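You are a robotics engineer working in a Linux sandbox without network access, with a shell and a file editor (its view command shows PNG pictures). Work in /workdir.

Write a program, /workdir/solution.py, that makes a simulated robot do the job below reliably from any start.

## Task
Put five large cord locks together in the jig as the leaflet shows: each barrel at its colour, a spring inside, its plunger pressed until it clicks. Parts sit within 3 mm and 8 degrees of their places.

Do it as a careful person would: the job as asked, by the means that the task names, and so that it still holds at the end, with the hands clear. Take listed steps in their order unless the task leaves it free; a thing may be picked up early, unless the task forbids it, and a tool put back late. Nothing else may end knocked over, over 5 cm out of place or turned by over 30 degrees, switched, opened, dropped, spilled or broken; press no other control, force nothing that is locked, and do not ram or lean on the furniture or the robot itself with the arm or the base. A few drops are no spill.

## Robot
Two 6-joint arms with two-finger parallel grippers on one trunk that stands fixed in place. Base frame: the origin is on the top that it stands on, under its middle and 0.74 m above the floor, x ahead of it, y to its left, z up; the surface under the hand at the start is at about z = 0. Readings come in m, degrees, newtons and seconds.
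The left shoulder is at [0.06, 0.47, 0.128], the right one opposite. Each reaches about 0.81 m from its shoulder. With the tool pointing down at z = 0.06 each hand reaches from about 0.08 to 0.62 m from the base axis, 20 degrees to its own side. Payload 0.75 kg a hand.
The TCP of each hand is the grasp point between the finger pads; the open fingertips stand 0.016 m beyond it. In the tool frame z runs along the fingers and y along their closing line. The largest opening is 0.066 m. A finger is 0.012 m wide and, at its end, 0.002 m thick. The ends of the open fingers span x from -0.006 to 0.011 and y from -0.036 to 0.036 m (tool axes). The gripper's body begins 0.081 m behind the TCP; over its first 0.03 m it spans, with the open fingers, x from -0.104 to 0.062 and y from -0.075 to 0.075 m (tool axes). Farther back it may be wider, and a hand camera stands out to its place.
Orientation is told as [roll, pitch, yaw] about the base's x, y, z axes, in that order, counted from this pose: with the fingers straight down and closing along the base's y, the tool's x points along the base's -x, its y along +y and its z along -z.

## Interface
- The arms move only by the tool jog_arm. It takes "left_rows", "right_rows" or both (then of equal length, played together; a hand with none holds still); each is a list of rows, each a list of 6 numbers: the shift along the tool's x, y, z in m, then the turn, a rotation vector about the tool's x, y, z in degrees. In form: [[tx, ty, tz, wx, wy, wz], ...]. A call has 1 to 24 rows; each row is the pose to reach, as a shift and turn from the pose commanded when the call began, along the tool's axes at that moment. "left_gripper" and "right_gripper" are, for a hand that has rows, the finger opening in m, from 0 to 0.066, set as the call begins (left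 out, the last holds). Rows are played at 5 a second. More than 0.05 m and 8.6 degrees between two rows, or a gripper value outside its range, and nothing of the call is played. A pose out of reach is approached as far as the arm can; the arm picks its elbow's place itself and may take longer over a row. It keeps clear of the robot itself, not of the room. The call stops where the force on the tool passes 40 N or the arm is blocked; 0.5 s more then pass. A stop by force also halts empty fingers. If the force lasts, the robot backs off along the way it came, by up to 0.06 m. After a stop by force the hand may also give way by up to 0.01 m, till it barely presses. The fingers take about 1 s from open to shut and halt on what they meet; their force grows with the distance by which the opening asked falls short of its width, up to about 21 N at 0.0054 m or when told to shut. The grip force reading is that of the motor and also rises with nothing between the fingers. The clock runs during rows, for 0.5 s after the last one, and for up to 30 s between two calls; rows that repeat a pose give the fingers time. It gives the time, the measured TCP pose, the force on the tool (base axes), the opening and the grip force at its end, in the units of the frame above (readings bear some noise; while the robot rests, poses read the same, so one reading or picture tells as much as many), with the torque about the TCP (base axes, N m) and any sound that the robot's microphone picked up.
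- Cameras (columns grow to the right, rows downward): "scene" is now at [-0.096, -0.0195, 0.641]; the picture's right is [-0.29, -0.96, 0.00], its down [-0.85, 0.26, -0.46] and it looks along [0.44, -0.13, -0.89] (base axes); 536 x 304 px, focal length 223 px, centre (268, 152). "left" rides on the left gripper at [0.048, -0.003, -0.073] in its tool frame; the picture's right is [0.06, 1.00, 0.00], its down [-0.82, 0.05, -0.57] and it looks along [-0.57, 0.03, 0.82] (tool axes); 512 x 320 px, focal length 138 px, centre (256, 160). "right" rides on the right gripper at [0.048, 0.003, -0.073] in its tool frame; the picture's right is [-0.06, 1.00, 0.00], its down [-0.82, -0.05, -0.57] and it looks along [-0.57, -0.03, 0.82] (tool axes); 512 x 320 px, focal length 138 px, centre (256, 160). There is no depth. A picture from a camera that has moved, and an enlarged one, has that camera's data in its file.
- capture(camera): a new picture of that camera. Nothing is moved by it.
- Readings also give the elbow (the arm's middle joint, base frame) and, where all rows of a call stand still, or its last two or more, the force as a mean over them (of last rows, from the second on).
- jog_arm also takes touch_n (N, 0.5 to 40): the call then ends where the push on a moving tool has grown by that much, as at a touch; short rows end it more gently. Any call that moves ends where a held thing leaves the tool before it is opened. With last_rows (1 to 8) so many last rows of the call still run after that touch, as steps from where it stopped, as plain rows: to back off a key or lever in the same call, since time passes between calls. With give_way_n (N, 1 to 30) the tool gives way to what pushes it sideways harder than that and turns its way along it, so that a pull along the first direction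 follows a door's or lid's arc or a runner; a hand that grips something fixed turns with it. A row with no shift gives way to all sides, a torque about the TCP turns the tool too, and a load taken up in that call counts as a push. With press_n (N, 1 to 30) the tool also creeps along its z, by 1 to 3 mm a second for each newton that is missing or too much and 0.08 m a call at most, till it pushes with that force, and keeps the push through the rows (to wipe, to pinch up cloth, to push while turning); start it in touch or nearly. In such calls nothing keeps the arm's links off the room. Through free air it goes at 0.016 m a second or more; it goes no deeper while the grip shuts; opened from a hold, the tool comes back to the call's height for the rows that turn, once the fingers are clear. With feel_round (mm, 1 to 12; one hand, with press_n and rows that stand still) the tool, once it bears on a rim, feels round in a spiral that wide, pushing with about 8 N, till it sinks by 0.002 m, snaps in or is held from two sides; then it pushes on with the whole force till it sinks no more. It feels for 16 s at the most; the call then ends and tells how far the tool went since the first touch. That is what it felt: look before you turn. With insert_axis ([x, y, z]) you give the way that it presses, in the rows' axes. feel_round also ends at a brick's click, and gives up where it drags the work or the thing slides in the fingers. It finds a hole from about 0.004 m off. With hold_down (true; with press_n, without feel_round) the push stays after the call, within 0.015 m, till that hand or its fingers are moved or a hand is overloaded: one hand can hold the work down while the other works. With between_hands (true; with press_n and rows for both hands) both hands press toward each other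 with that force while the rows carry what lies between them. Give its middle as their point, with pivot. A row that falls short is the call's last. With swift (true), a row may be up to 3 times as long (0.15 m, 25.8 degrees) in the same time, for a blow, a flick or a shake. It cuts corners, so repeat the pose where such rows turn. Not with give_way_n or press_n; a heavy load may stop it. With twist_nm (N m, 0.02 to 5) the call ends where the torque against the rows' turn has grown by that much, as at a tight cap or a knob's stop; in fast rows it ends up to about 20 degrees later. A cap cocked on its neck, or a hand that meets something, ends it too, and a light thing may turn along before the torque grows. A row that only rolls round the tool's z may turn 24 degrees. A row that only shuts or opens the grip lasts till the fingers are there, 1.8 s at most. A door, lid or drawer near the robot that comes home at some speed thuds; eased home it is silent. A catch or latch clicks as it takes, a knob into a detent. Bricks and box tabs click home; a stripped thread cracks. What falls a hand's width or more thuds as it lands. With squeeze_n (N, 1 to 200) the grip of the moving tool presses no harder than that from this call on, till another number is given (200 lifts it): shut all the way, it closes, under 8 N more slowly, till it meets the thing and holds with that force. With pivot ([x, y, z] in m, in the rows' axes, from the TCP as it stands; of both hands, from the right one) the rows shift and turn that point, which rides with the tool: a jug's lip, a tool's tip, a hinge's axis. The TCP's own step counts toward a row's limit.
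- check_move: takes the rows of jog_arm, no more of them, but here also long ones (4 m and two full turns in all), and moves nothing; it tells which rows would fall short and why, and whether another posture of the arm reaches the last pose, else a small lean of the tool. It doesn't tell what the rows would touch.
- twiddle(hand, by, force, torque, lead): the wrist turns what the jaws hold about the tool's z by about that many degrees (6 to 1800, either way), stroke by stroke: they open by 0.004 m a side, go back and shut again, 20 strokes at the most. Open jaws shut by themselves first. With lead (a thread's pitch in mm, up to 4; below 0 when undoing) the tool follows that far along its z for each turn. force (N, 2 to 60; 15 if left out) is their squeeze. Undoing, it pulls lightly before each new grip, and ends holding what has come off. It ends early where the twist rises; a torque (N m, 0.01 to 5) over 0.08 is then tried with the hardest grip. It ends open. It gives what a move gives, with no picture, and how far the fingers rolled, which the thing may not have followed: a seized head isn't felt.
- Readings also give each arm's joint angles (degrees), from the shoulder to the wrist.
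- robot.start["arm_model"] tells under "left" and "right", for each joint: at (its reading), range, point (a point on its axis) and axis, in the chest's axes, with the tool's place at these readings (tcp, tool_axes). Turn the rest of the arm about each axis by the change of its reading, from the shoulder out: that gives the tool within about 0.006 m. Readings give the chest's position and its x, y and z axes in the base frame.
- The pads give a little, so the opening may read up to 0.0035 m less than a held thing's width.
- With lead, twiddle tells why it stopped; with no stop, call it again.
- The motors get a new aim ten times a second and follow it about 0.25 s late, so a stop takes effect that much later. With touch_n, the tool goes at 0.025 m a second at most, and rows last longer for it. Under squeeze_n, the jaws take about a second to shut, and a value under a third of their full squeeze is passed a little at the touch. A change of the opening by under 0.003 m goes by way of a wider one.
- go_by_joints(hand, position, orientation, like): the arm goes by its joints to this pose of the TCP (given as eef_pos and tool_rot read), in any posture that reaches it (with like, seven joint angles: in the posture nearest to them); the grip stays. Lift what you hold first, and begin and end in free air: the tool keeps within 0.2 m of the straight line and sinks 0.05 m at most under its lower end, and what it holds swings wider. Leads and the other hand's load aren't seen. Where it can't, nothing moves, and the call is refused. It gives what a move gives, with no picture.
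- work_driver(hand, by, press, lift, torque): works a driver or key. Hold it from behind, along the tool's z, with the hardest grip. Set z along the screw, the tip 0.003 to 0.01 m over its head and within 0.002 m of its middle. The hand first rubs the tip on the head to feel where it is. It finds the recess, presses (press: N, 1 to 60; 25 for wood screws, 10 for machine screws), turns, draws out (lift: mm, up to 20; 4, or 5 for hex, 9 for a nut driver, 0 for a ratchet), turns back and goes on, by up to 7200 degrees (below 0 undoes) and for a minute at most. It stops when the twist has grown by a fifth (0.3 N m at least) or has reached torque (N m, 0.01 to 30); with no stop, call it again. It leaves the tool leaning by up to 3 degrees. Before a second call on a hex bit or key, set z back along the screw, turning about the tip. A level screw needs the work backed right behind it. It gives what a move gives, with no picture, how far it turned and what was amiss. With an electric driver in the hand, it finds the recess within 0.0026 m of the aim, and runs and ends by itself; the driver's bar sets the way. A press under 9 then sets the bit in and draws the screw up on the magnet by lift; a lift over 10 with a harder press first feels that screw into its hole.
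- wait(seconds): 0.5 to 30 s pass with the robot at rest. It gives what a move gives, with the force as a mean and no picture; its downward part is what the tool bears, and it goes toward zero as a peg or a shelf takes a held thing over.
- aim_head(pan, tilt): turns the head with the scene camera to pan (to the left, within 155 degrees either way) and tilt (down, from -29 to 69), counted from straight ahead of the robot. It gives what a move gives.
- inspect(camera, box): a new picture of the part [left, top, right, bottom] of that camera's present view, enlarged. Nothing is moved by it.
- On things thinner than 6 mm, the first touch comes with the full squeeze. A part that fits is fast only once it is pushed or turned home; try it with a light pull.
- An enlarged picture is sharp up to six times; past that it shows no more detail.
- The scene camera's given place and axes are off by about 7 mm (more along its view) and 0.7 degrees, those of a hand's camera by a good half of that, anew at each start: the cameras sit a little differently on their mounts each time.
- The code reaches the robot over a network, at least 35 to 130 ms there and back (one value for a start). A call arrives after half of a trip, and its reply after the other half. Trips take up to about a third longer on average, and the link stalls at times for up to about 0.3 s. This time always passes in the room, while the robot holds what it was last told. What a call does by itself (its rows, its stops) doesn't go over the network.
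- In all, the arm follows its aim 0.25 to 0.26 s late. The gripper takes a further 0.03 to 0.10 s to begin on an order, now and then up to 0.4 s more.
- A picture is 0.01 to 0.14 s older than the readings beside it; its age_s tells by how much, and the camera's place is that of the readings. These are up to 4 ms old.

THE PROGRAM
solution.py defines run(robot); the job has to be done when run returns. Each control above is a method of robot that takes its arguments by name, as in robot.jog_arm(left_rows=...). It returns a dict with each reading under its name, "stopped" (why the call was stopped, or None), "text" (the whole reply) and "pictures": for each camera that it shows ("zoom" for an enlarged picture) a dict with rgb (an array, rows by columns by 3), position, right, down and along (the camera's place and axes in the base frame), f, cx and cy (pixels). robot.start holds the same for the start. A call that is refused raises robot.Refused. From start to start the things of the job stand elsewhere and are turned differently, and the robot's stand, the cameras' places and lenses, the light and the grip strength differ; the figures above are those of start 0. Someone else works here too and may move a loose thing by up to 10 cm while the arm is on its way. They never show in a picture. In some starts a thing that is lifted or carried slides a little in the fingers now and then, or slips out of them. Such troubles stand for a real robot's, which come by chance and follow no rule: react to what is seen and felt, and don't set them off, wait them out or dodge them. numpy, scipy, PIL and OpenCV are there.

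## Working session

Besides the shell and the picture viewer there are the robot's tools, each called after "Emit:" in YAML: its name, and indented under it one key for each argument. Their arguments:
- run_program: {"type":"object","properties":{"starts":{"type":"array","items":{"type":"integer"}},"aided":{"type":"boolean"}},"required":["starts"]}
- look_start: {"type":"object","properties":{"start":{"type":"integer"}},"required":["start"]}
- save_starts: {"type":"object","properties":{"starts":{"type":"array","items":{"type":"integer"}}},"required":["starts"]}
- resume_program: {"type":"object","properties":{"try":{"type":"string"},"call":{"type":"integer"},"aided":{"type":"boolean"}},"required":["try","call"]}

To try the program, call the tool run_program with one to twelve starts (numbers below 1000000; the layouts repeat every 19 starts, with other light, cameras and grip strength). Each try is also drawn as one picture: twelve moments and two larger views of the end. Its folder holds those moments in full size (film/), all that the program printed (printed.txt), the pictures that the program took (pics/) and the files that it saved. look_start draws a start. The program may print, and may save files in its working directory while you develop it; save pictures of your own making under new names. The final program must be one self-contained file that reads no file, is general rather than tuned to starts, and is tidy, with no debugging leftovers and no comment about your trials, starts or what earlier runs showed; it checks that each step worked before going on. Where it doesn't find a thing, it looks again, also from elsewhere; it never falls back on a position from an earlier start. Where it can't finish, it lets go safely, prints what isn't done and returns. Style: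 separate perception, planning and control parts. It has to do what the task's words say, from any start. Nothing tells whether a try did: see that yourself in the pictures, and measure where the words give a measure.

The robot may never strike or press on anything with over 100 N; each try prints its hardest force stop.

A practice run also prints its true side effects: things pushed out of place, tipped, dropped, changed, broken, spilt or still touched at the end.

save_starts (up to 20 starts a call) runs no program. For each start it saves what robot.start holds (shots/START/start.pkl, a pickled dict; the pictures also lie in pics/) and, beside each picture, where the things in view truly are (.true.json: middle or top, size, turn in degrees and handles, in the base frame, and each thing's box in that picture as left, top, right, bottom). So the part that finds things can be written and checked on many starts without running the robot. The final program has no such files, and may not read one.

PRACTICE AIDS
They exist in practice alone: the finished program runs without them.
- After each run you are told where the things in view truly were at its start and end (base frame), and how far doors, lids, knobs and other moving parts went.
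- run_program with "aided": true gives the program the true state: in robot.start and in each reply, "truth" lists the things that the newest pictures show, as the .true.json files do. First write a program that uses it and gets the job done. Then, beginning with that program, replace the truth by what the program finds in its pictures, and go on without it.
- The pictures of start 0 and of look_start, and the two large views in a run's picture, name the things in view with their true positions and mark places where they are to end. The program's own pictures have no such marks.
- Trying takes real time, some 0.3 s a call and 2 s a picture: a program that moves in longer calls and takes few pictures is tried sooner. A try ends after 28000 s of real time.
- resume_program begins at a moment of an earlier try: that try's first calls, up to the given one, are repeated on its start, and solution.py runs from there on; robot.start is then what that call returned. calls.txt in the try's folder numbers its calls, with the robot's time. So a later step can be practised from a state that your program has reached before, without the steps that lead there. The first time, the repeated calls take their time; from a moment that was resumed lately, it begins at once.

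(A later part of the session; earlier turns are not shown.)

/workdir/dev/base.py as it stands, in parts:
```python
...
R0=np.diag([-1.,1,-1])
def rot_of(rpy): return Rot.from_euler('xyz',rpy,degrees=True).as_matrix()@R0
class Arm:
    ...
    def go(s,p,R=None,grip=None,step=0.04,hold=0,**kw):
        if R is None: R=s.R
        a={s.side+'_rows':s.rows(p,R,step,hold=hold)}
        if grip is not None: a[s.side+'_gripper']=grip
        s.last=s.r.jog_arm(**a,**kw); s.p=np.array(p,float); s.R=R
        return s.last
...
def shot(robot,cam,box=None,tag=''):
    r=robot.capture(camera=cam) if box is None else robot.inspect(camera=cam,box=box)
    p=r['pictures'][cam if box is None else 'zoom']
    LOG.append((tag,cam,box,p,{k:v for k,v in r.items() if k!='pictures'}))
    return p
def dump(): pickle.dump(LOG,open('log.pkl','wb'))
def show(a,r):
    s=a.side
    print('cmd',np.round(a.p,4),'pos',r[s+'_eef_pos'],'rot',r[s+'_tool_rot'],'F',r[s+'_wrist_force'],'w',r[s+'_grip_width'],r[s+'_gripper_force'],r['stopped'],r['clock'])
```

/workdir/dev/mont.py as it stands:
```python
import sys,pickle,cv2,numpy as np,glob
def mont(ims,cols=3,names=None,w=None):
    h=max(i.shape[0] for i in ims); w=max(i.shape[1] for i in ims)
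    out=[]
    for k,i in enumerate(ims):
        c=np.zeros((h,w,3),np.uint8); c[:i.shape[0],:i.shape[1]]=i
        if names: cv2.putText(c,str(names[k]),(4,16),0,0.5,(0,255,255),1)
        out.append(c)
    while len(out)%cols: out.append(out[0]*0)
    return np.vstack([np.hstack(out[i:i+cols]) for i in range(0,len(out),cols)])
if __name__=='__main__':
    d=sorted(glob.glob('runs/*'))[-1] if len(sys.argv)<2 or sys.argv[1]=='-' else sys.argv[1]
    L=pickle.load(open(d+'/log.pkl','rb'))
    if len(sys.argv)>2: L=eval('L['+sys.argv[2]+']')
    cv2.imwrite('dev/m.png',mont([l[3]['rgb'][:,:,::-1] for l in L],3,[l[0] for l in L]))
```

View /workdir/dev/m.png

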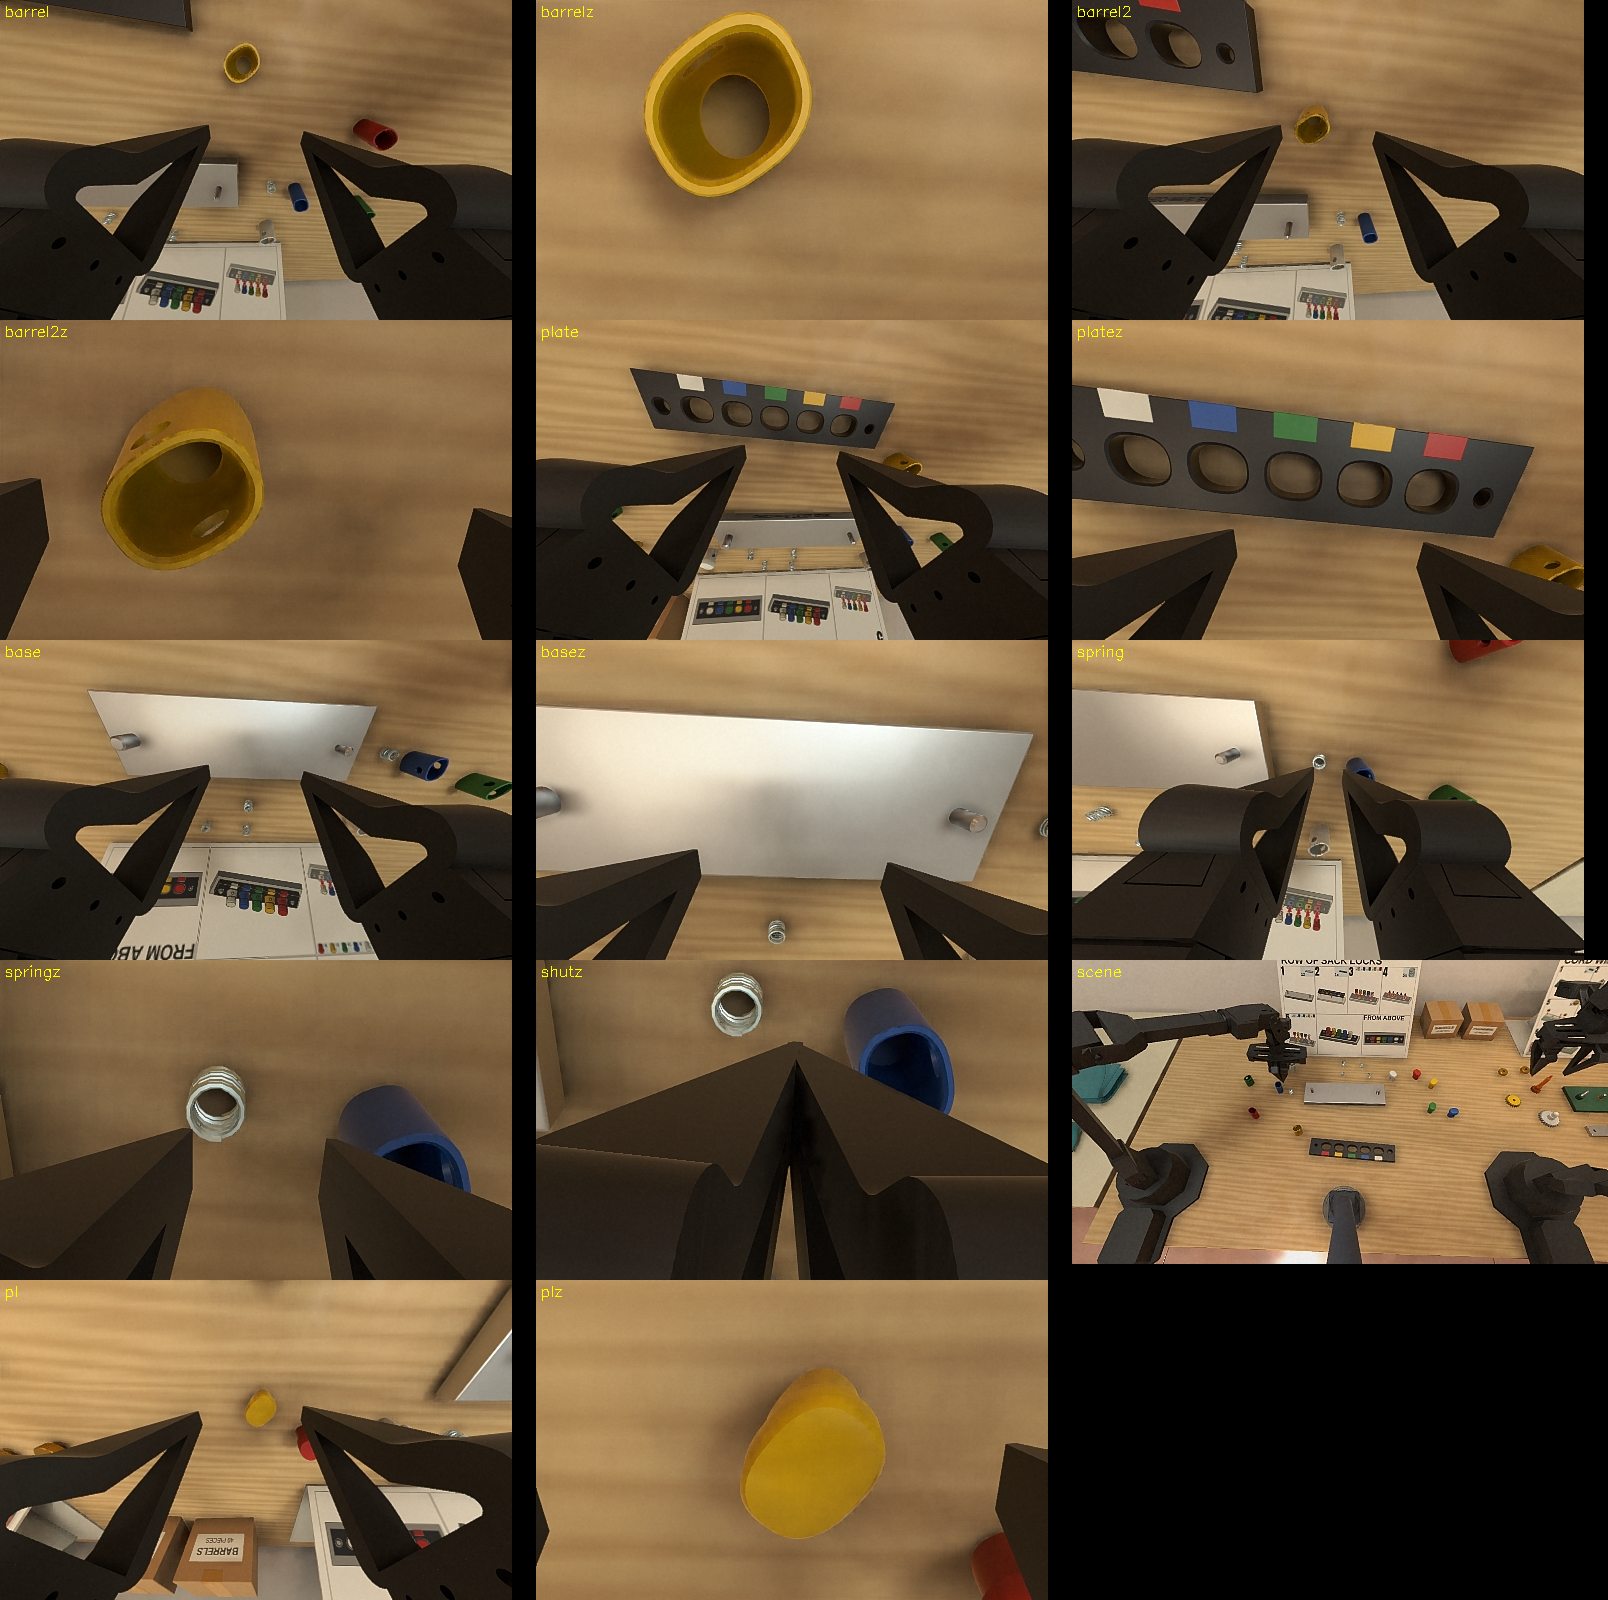

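```bash
cd /workdir; cat dev/base.py > solution.py; cat >> solution.py <<'EOF'
def zoom_at(robot,cam,p0,X,z,tag):
    d=np.array(X)-p0['position']; u=p0['cx']+p0['f']*d@p0['right']/(d@p0['along']); v=p0['cy']+p0['f']*d@p0['down']/(d@p0['along'])
    h,w=p0['rgb'].shape[:2]; bw,bh=w/z,h/z
    l=np.clip(u-bw/2,0,w-bw); t=np.clip(v-bh/2,0,h-bh)
    return shot(robot,cam,[int(l),int(t),int(l+bw),int(t+bh)],tag)
def run(robot):
    L=Arm(robot,'left'); R=Arm(robot,'right')
    show(R,R.go([0.25,-0.42,0.25],R0))
    show(L,L.go([0.256,0.136,0.07],R0,hold=2))
    show(L,L.go([0.256,0.136,0.03],R0,hold=2))
    p=shot(robot,'left',tag='barrel')
    zoom_at(robot,'left',p,[0.208,0.136,0.02],5,'barrel top')
    show(L,L.go([0.236,0.136,0.07],R0,hold=2))
    show(L,L.go([0.236,0.136,0.055],R0,hold=2))
    p=shot(robot,'left',tag='barrel')
    zoom_at(robot,'left',p,[0.208,0.136,0.02],6,'barrel top2')
    zoom_at(robot,'left',p,[0.261,0.274,0.016],6,'barrel side')
    show(L,L.go([0.205,-0.019,0.055],R0,hold=2))
    p=shot(robot,'left',tag='plate')
    zoom_at(robot,'left',p,[0.156,-0.019,0.014],5,'pocket')
    zoom_at(robot,'left',p,[0.156,-0.119,0.014],5,'hole')
    zoom_at(robot,'left',p,[0.156,0.081,0.014],5,'hole')
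    zoom_at(robot,'left',p,[0.34,0.105,0.026],6,'pin')
    zoom_at(robot,'left',p,[0.34,-0.095,0.026],6,'pin')
    show(L,L.go([0.39,0.1,0.075],R0,hold=2))
    p=shot(robot,'left',tag='base')
    zoom_at(robot,'left',p,[0.34,0.105,0.026],6,'pin')
    show(L,L.go([0.25,0.35,0.25],R0,hold=2))
    show(R,R.go([0.2,-0.255,0.1],R0,hold=2))
    show(R,R.go([0.2,-0.255,0.03],R0,hold=2))
    p=shot(robot,'right',tag='pl')
    zoom_at(robot,'right',p,[0.291,-0.255,0.016],6,'plunger')
    zoom_at(robot,'right',p,[0.381,-0.273,0.016],6,'plunger')
    show(R,R.go([0.2,-0.255,0.1],R0,hold=2))
    show(R,R.go([0.39,-0.095,0.075],R0,hold=2))
    p=shot(robot,'right',tag='base')
    zoom_at(robot,'right',p,[0.34,-0.095,0.026],6,'pin')
    zoom_at(robot,'right',p,[0.409,-0.148,0.016],6,'plunger')
    zoom_at(robot,'right',p,[0.419,-0.074,0.008],6,'spring')
    dump()
EOF
```

```text
(no output)
```

Emit:
run_program:
  starts: [1]

```text
start 1: the program ran to its end; ended at 24 s after 32 calls; force stops 0; side effects: none; picture: runs/006_start1/film.png
truly, at the start (base frame, m): jig base middle [0.34, 0.005, 0.019], turned -90.0 degrees; nest plate middle [0.156, -0.019, 0.007], turned -94.0 degrees; red lock barrel middle [0.261, 0.274, 0.016], turned -126.0 degrees; large coil spring middle [0.347, 0.175, 0.008], turned 13.0 degrees; yellow lock barrel middle [0.208, 0.136, 0.016], turned 124.0 degrees; green lock barrel middle [0.38, 0.314, 0.016], turned 140.0 degrees; large coil spring middle [0.461, -0.05, 0.008], turned 12.0 degrees; blue lock barrel middle [0.356, 0.213, 0.016], turned -160.0 degrees; large coil spring middle [0.422, 0.013, 0.008], turned -102.0 degrees; white lock barrel middle [0.442, 0.177, 0.016], turned 127.0 degrees; large coil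 spring middle [0.419, -0.074, 0.008], turned 141.0 degrees; red lock plunger middle [0.417, -0.227, 0.016], turned -150.0 degrees; yellow lock plunger middle [0.381, -0.273, 0.016], turned -41.0 degrees; green lock plunger middle [0.291, -0.255, 0.016], turned 162.0 degrees; blue lock plunger middle [0.275, -0.315, 0.016], turned 94.0 degrees; white lock plunger middle [0.409, -0.148, 0.016], turned -145.0 degrees
truly, at the end (base frame, m): jig base middle [0.34, 0.005, 0.019], turned -90.0 degrees; nest plate middle [0.156, -0.019, 0.007], turned -94.0 degrees; red lock barrel middle [0.261, 0.274, 0.016], turned -126.0 degrees; large coil spring middle [0.347, 0.175, 0.008], turned 13.0 degrees; yellow lock barrel middle [0.208, 0.136, 0.016], turned 124.0 degrees; green lock barrel middle [0.38, 0.314, 0.016], turned 140.0 degrees; large coil spring middle [0.461, -0.05, 0.008], turned 12.0 degrees; blue lock barrel middle [0.356, 0.213, 0.016], turned -160.0 degrees; white lock barrel middle [0.442, 0.177, 0.016], turned 127.0 degrees; large coil spring middle [0.419, -0.074, 0.008], turned 141.0 degrees; red lock plunger middle [0.417, -0.227, 0.016], turned -150.0 degrees; yellow lock plunger middle [0.381, -0.273, 0.016], turned -41.0 degrees; green lock plunger middle [0.291, -0.255, 0.016], turned 162.0 degrees; blue lock plunger middle [0.275, -0.315, 0.016], turned 94.0 degrees; white lock plunger middle [0.409, -0.148, 0.016], turned -145.0 degrees; leaflet middle [0.597, 0.002, 0.133], turned -90.0 degrees
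cmd [ 0.25 -0.42  0.25] pos [0.2534, -0.4197, 0.2491] rot [0.6, -0.2, -0.1] F [3.3, 2.6, 3.5] w 0.066 0.0 None 2.2
cmd [0.256 0.136 0.07 ] pos [0.2561, 0.1363, 0.0736] rot [-0.4, -0.5, -0.1] F [0.8, -1.8, 2.6] w 0.066 0.0 None 4.2
cmd [0.256 0.136 0.03 ] pos [0.2572, 0.1342, 0.0342] rot [-0.5, -0.6, 0.0] F [0.7, -2.0, 2.7] w 0.066 0.0 None 5.6
cmd [0.236 0.136 0.07 ] pos [0.2353, 0.1375, 0.0633] rot [0.8, 0.1, -0.1] F [1.7, -1.1, -3.2] w 0.066 0.1 None 7.1
cmd [0.236 0.136 0.055] pos [0.2371, 0.1341, 0.0597] rot [-0.5, -0.6, -0.1] F [1.2, -1.3, 3.1] w 0.066 0.0 None 8.3
cmd [ 0.205 -0.019  0.055] pos [0.2054, -0.0155, 0.0538] rot [0.2, -0.4, -0.1] F [-2.8, 9.6, -1.0] w 0.066 0.0 None 10.3
cmd [0.39  0.1   0.075] pos [0.3887, 0.1043, 0.069] rot [0.7, 0.3, 0.3] F [-2.9, 4.1, -2.5] w 0.066 0.1 None 13.0
cmd [0.25 0.35 0.25] pos [0.2522, 0.3492, 0.2515] rot [-0.3, -0.4, 0.0] F [4.3, -2.4, 3.0] w 0.066 0.1 None 16.0
cmd [ 0.2   -0.255  0.1  ] pos [0.2032, -0.2542, 0.1053] rot [0.7, -0.4, 0.0] F [1.3, -0.5, 3.5] w 0.066 0.0 None 18.1
cmd [ 0.2   -0.255  0.03 ] pos [0.2037, -0.2526, 0.0374] rot [0.7, -0.4, 0.0] F [0.1, 1.7, 3.0] w 0.066 0.1 None 19.5
cmd [ 0.2   -0.255  0.1  ] pos [0.1999, -0.2583, 0.0964] rot [-0.4, 0.3, 0.0] F [0.6, 0.0, -4.8] w 0.066 0.1 None 21.1
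cmd [ 0.39  -0.095  0.075] pos [0.3885, -0.0943, 0.0772] rot [0.0, 0.0, 0.1] F [-6.0, -7.3, -1.4] w 0.066 0.1 None 23.5
```

```bash
cd /workdir; python3 - <<'EOF'
import sys; sys.path.insert(0,'dev')
from mont import *
L=pickle.load(open(sorted(glob.glob('runs/*'))[-1]+'/log.pkl','rb'))
L=[l for l in L if l[2] is not None]
cv2.imwrite('dev/m.png',mont([l[3]['rgb'][:,:,::-1] for l in L],3,[l[0] for l in L]))
for l in L: print(l[0],l[2],l[3]['f'],l[3]['cx'],l[3]['cy'])
EOF
```

```text
barrel top [213, 30, 316, 94] 686.6 213.7 647.1
barrel top2 [218, 68, 303, 121] 832.0 228.9 554.5
barrel side [348, 132, 433, 186] 818.5 -541.0 165.9
pocket [202, 28, 305, 92] 686.6 268.4 657.1
hole [44, 17, 147, 81] 686.6 1053.8 711.8
hole [348, 39, 450, 103] 690.6 -459.0 605.0
pin [293, 202, 378, 255] 832.0 -222.9 -252.6
pin [148, 198, 233, 251] 832.0 650.5 -228.5
pin [217, 37, 303, 90] 822.3 232.2 734.5
plunger [215, 181, 300, 234] 832.0 247.0 -126.1
plunger [206, 218, 291, 271] 832.0 301.2 -349.0
pin [208, 34, 293, 87] 832.0 289.1 759.3
plunger [165, 114, 250, 168] 818.5 543.4 272.6
spring [231, 116, 317, 169] 822.3 148.8 264.2
```

View /workdir/dev/m.png

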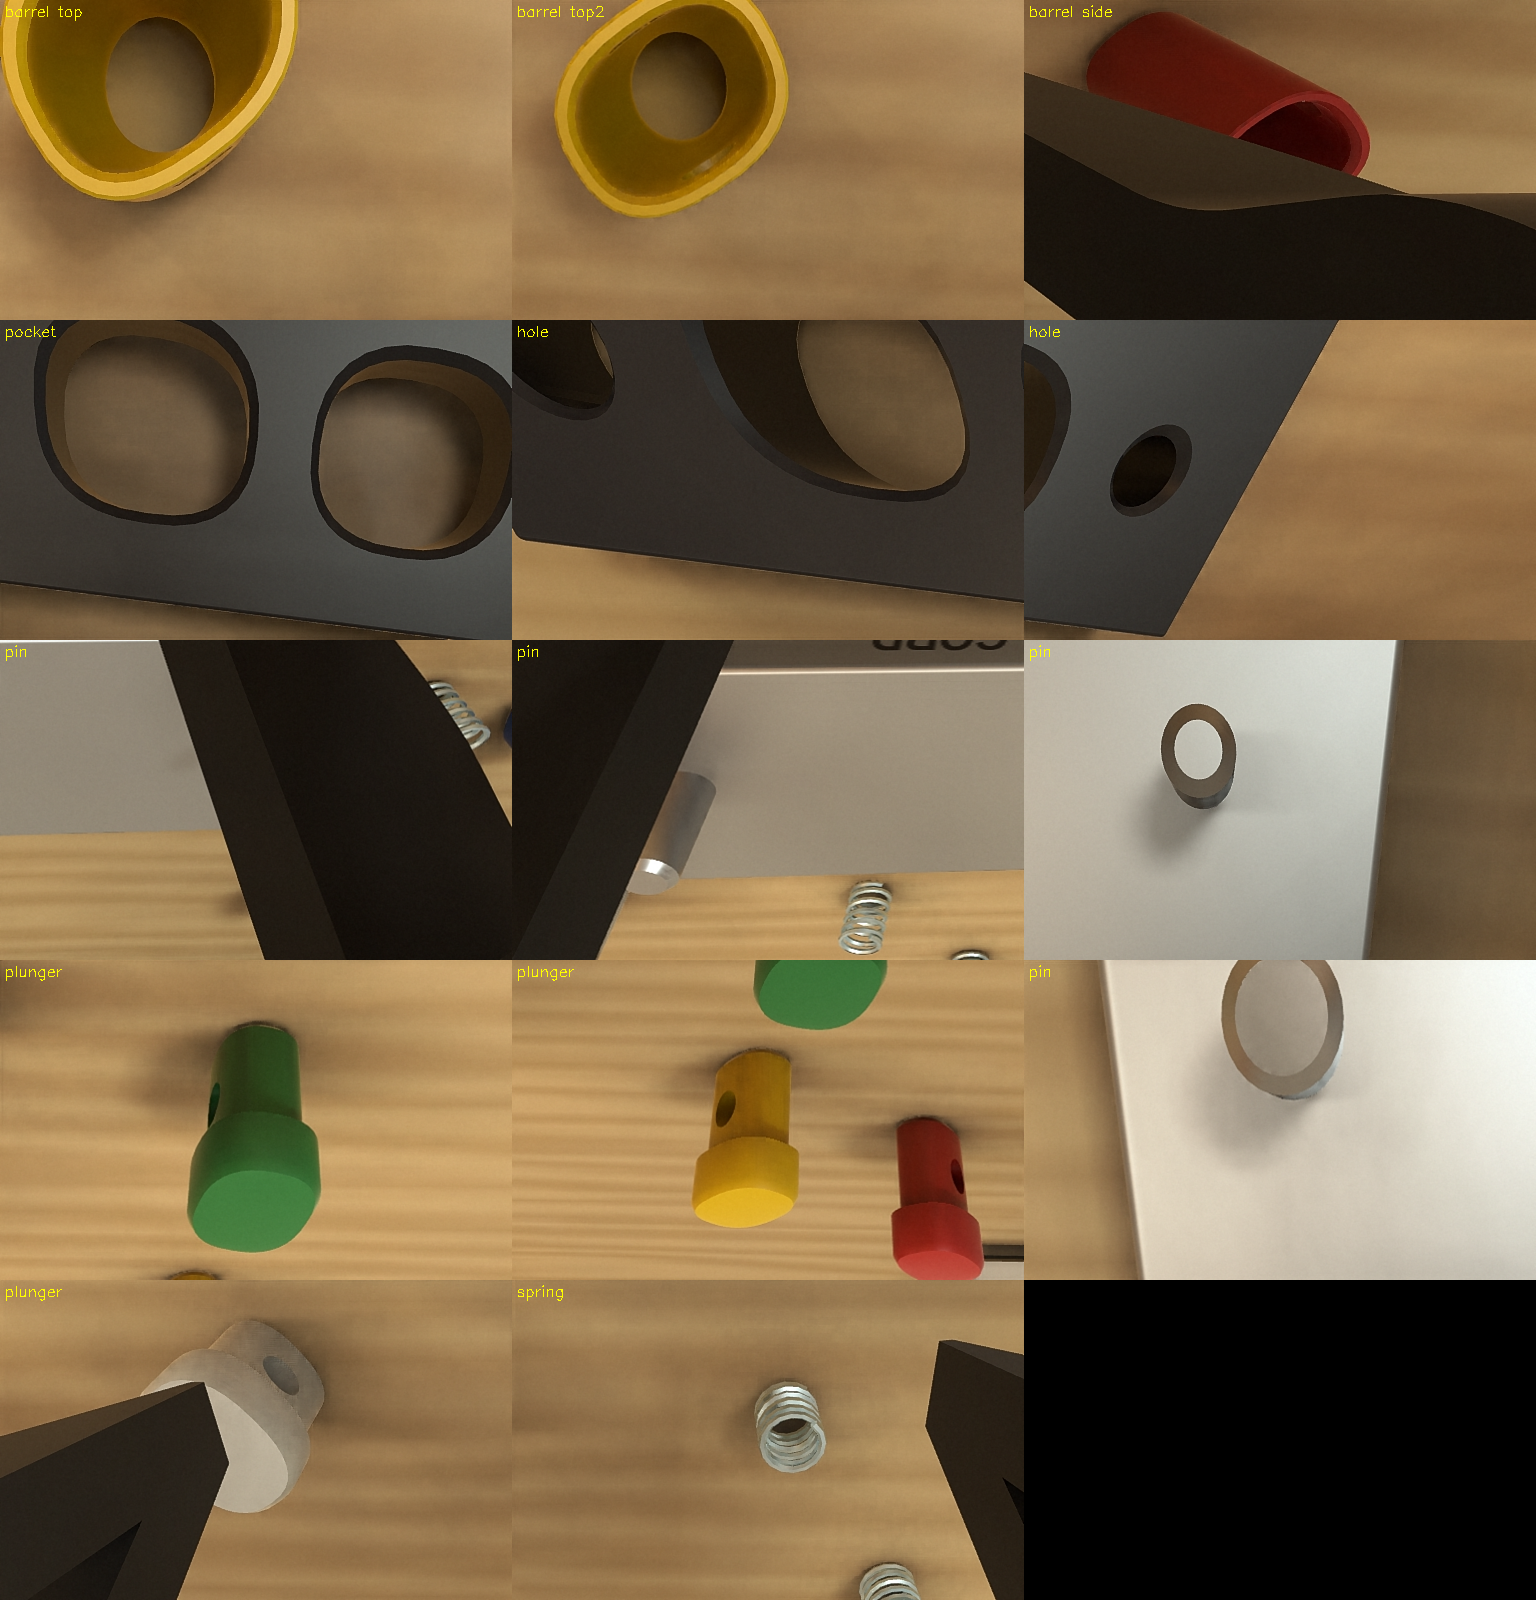

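```bash
cd /workdir; cat > dev/rect.py <<'EOF'
import sys,pickle,cv2,numpy as np
im=cv2.imread('runs/004_start1/parts.png')
# plate corners in the mosaic (top face): back-left, back-right, front-right, front-left
src=np.float32([[865,111],[1516,149],[1529,290],[844,247]])
S=6
dst=np.float32([[0,0],[234,0],[234,47],[0,47]])*S+30
H=cv2.getPerspectiveTransform(src,dst)
a=cv2.warpPerspective(im,H,(234*S+60,47*S+90),flags=cv2.INTER_CUBIC)
src=np.float32([[67,176],[694,167],[717,331],[47,339]])
dst=np.float32([[-8,0],[242,0],[242,75],[-8,75]])*S+[60,30]
H=cv2.getPerspectiveTransform(src,np.float32(dst))
b=cv2.warpPerspective(im,H,(250*S+60,75*S+120),flags=cv2.INTER_CUBIC)
a=cv2.copyMakeBorder(a,0,0,0,b.shape[1]-a.shape[1],0)
o=np.vstack([a,b]); o=(255*(o/255.)**0.6).astype(np.uint8)
cv2.imwrite('dev/m.png',o)
EOF
python3 dev/rect.py
```

```text
(no output)
```

View /workdir/dev/m.png

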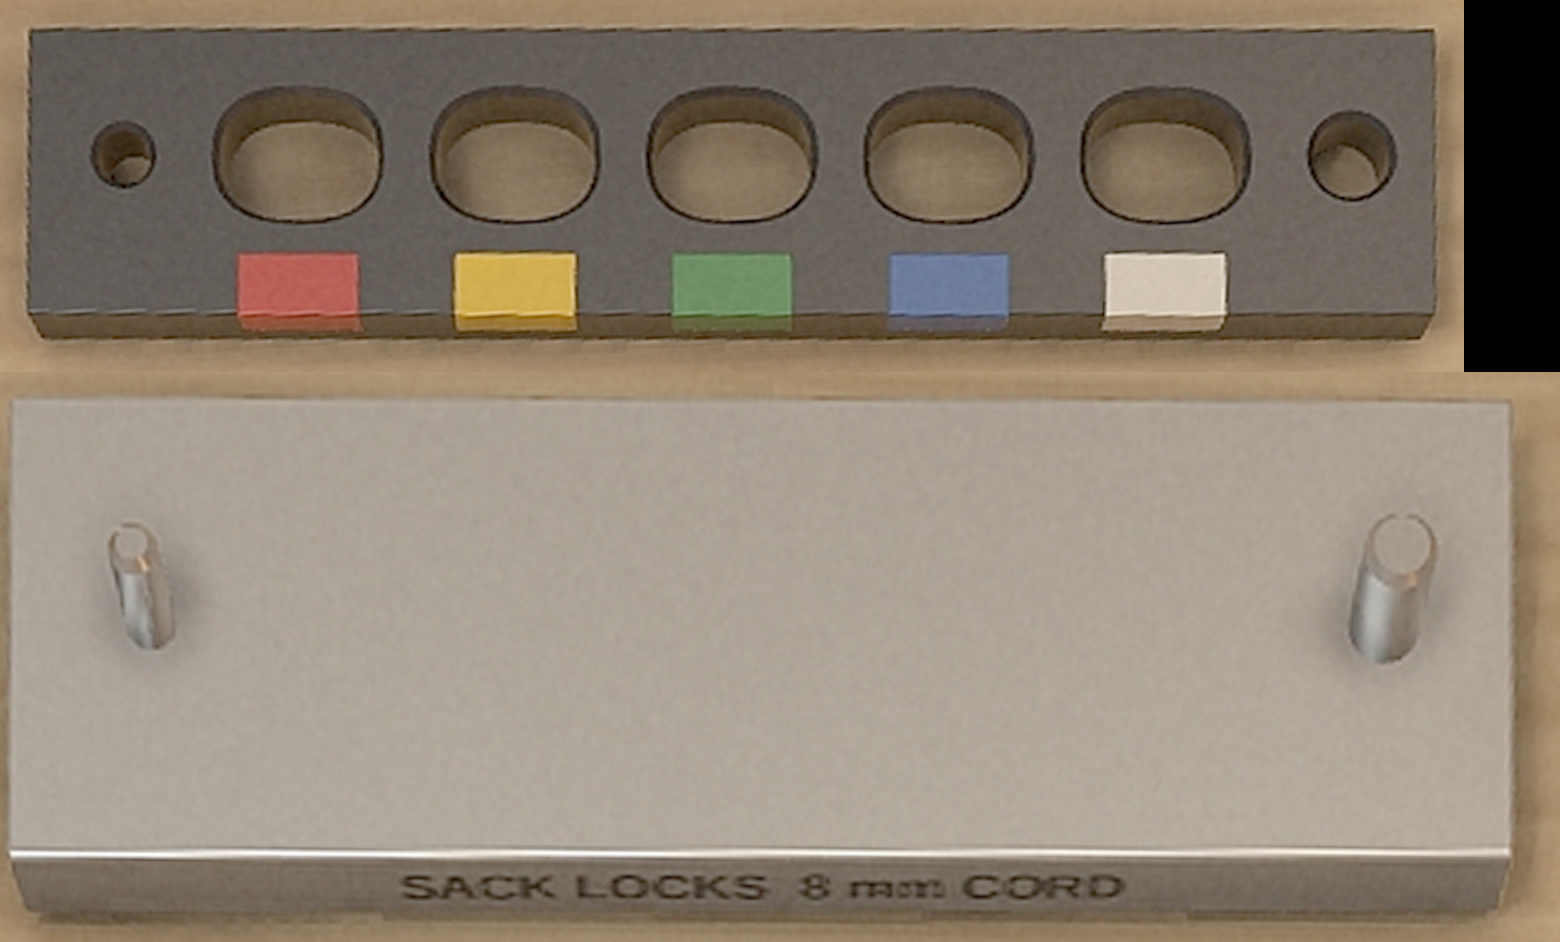

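```bash
cd /workdir; cat dev/base.py > solution.py; cat >> solution.py <<'EOF'
def zoom_at(robot,cam,p0,X,z,tag):
    d=np.array(X)-p0['position']; u=p0['cx']+p0['f']*d@p0['right']/(d@p0['along']); v=p0['cy']+p0['f']*d@p0['down']/(d@p0['along'])
    h,w=p0['rgb'].shape[:2]; bw,bh=w/z,h/z
    l=np.clip(u-bw/2,0,w-bw); t=np.clip(v-bh/2,0,h-bh)
    return shot(robot,cam,[int(l),int(t),int(l+bw),int(t+bh)],tag)
def run(robot):
    A={'left':Arm(robot,'left'),'right':Arm(robot,'right')}
    T={t['name']:t for t in robot.start['truth']['things']} if isinstance(robot.start['truth'],dict) else {t['name']:t for t in robot.start['truth']}
    c=np.array(T['nest plate']['centre'])
    rng=np.random.default_rng(1)
    M=[]
    for s,sg in (('left',1),('right',-1)): A[s].go([0.25,sg*0.42,0.25],R0)
    for s,sg in (('left',1),('right',-1)):
        a=A[s]
        yaws=np.r_[np.linspace(0,-100,7),np.linspace(-80,100,10),np.linspace(80,0,4)]
        for yaw in yaws:
            R=rot_of([rng.uniform(-12,12),rng.uniform(-12,12),yaw])
            p=c+[0,0,rng.uniform(0.08,0.16)]-R[:,0]*rng.uniform(0.02,0.06)+np.r_[rng.uniform(-0.03,0.03,2),0]
            p[0]=max(p[0],0.17)
            r=a.go(p,R,hold=3); M.append((s,a.p.copy(),a.R.copy(),{k:v for k,v in r.items() if k!='pictures'}))
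            if r['stopped']: print(r['stopped'])
            shot(robot,s,[100,0,412,195],tag=len(M)-1)
        a.go([0.3,0.1*sg,0.15],R0)
        for ax in range(3):
            for d in [2]*6+[-2]*12+[2]*6:
                p=a.p.copy(); p[ax]+=d*0.001
                r=a.go(p,hold=1); M.append((s,a.p.copy(),a.R.copy(),{k:v for k,v in r.items() if k!='pictures'}))
        a.go([0.25,sg*0.42,0.25],R0)
    pickle.dump((M,robot.start),open('moves.pkl','wb'))
    dump()
EOF
```

```text
(no output)
```

Emit:
run_program:
  starts: [1,5]
  aided: true

```text
start 1: the program ran to its end; ended at 238 s after 234 calls; force stops 0; side effects: none; picture: runs/007_start1/film.png
truly, at the start (base frame, m): jig base middle [0.34, 0.005, 0.019], turned -90.0 degrees; nest plate middle [0.156, -0.019, 0.007], turned -94.0 degrees; red lock barrel middle [0.261, 0.274, 0.016], turned -126.0 degrees; large coil spring middle [0.347, 0.175, 0.008], turned 13.0 degrees; yellow lock barrel middle [0.208, 0.136, 0.016], turned 124.0 degrees; green lock barrel middle [0.38, 0.314, 0.016], turned 140.0 degrees; large coil spring middle [0.461, -0.05, 0.008], turned 12.0 degrees; blue lock barrel middle [0.356, 0.213, 0.016], turned -160.0 degrees; large coil spring middle [0.422, 0.013, 0.008], turned -102.0 degrees; white lock barrel middle [0.442, 0.177, 0.016], turned 127.0 degrees; large coil spring middle [0.419, -0.074, 0.008], turned 141.0 degrees; red lock plunger middle [0.417, -0.227, 0.016], turned -150.0 degrees; yellow lock plunger middle [0.381, -0.273, 0.016], turned -41.0 degrees; green lock plunger middle [0.291, -0.255, 0.016], turned 162.0 degrees; blue lock plunger middle [0.275, -0.315, 0.016], turned 94.0 degrees; white lock plunger middle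 [0.409, -0.148, 0.016], turned -145.0 degrees
truly, at the end (base frame, m): jig base middle [0.34, 0.005, 0.019], turned -90.0 degrees; nest plate middle [0.156, -0.019, 0.007], turned -94.0 degrees; red lock barrel middle [0.261, 0.274, 0.016], turned -126.0 degrees; yellow lock barrel middle [0.208, 0.136, 0.016], turned 124.0 degrees; large coil spring middle [0.468, 0.011, 0.008], turned 96.0 degrees; green lock barrel middle [0.38, 0.314, 0.016], turned 140.0 degrees; large coil spring middle [0.461, -0.05, 0.008], turned 12.0 degrees; blue lock barrel middle [0.356, 0.213, 0.016], turned -160.0 degrees; large coil spring middle [0.422, 0.013, 0.008], turned -102.0 degrees; white lock barrel middle [0.442, 0.177, 0.016], turned 127.0 degrees; large coil spring middle [0.419, -0.074, 0.008], turned 141.0 degrees; red lock plunger middle [0.417, -0.227, 0.016], turned -150.0 degrees; yellow lock plunger middle [0.381, -0.273, 0.016], turned -41.0 degrees; green lock plunger middle [0.291, -0.255, 0.016], turned 162.0 degrees; blue lock plunger middle [0.275, -0.315, 0.016], turned 94.0 degrees; white lock plunger middle [0.409, -0.148, 0.016], turned -145.0 degrees

start 5: the program ran to its end; ended at 231 s after 234 calls; force stops 0; side effects: none; picture: runs/007_start5/film.png
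truly, at the start (base frame, m): jig base middle [0.34, 0.055, 0.019], turned -90.0 degrees; nest plate middle [0.148, 0.063, 0.007], turned -86.0 degrees; red lock barrel middle [0.254, 0.278, 0.016], turned -177.0 degrees; yellow lock barrel middle [0.221, 0.145, 0.016], turned 16.0 degrees; large coil spring middle [0.414, 0.117, 0.008], turned 11.0 degrees; green lock barrel middle [0.208, 0.35, 0.016], turned -131.0 degrees; blue lock barrel middle [0.44, 0.182, 0.016], turned -64.0 degrees; white lock barrel middle [0.33, 0.299, 0.016], turned 0.0 degrees; large coil spring middle [0.463, -0.045, 0.008], turned -72.0 degrees; red lock plunger middle [0.377, -0.126, 0.016], turned -54.0 degrees; yellow lock plunger middle [0.32, -0.215, 0.016], turned 155.0 degrees; green lock plunger middle [0.205, -0.141, 0.016], turned -119.0 degrees; blue lock plunger middle [0.136, -0.215, 0.016], turned 81.0 degrees; white lock plunger middle [0.211, -0.088, 0.016], turned 5.0 degrees; leaflet middle [0.605, 0.096, 0.133], turned -90.0 degrees; barrel carton middle [0.65, -0.285, 0.043], turned -86.0 degrees
truly, at the end (base frame, m): jig base middle [0.34, 0.055, 0.019], turned -90.0 degrees; nest plate middle [0.148, 0.063, 0.007], turned -86.0 degrees; red lock barrel middle [0.254, 0.278, 0.016], turned -177.0 degrees; yellow lock barrel middle [0.221, 0.145, 0.016], turned 16.0 degrees; large coil spring middle [0.414, 0.117, 0.008], turned 11.0 degrees; green lock barrel middle [0.208, 0.35, 0.016], turned -131.0 degrees; blue lock barrel middle [0.44, 0.182, 0.016], turned -64.0 degrees; white lock barrel middle [0.33, 0.299, 0.016], turned 0.0 degrees; large coil spring middle [0.463, -0.045, 0.008], turned -72.0 degrees; red lock plunger middle [0.377, -0.126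, 0.016], turned -54.0 degrees; yellow lock plunger middle [0.32, -0.215, 0.016], turned 155.0 degrees; green lock plunger middle [0.205, -0.141, 0.016], turned -119.0 degrees; blue lock plunger middle [0.136, -0.215, 0.016], turned 81.0 degrees; white lock plunger middle [0.211, -0.088, 0.016], turned 5.0 degrees; large gear middle [0.27, -0.55, 0.018], turned -90.0 degrees; idler gear middle [0.33, -0.465, 0.005], turned -90.0 degrees
```

```bash
cd /workdir; ls runs; python3 dev/mont.py - 0:24:2
```

```text
002_start1
003_start1
004_start1
005_start1
006_start1
007_start1
007_start5
```

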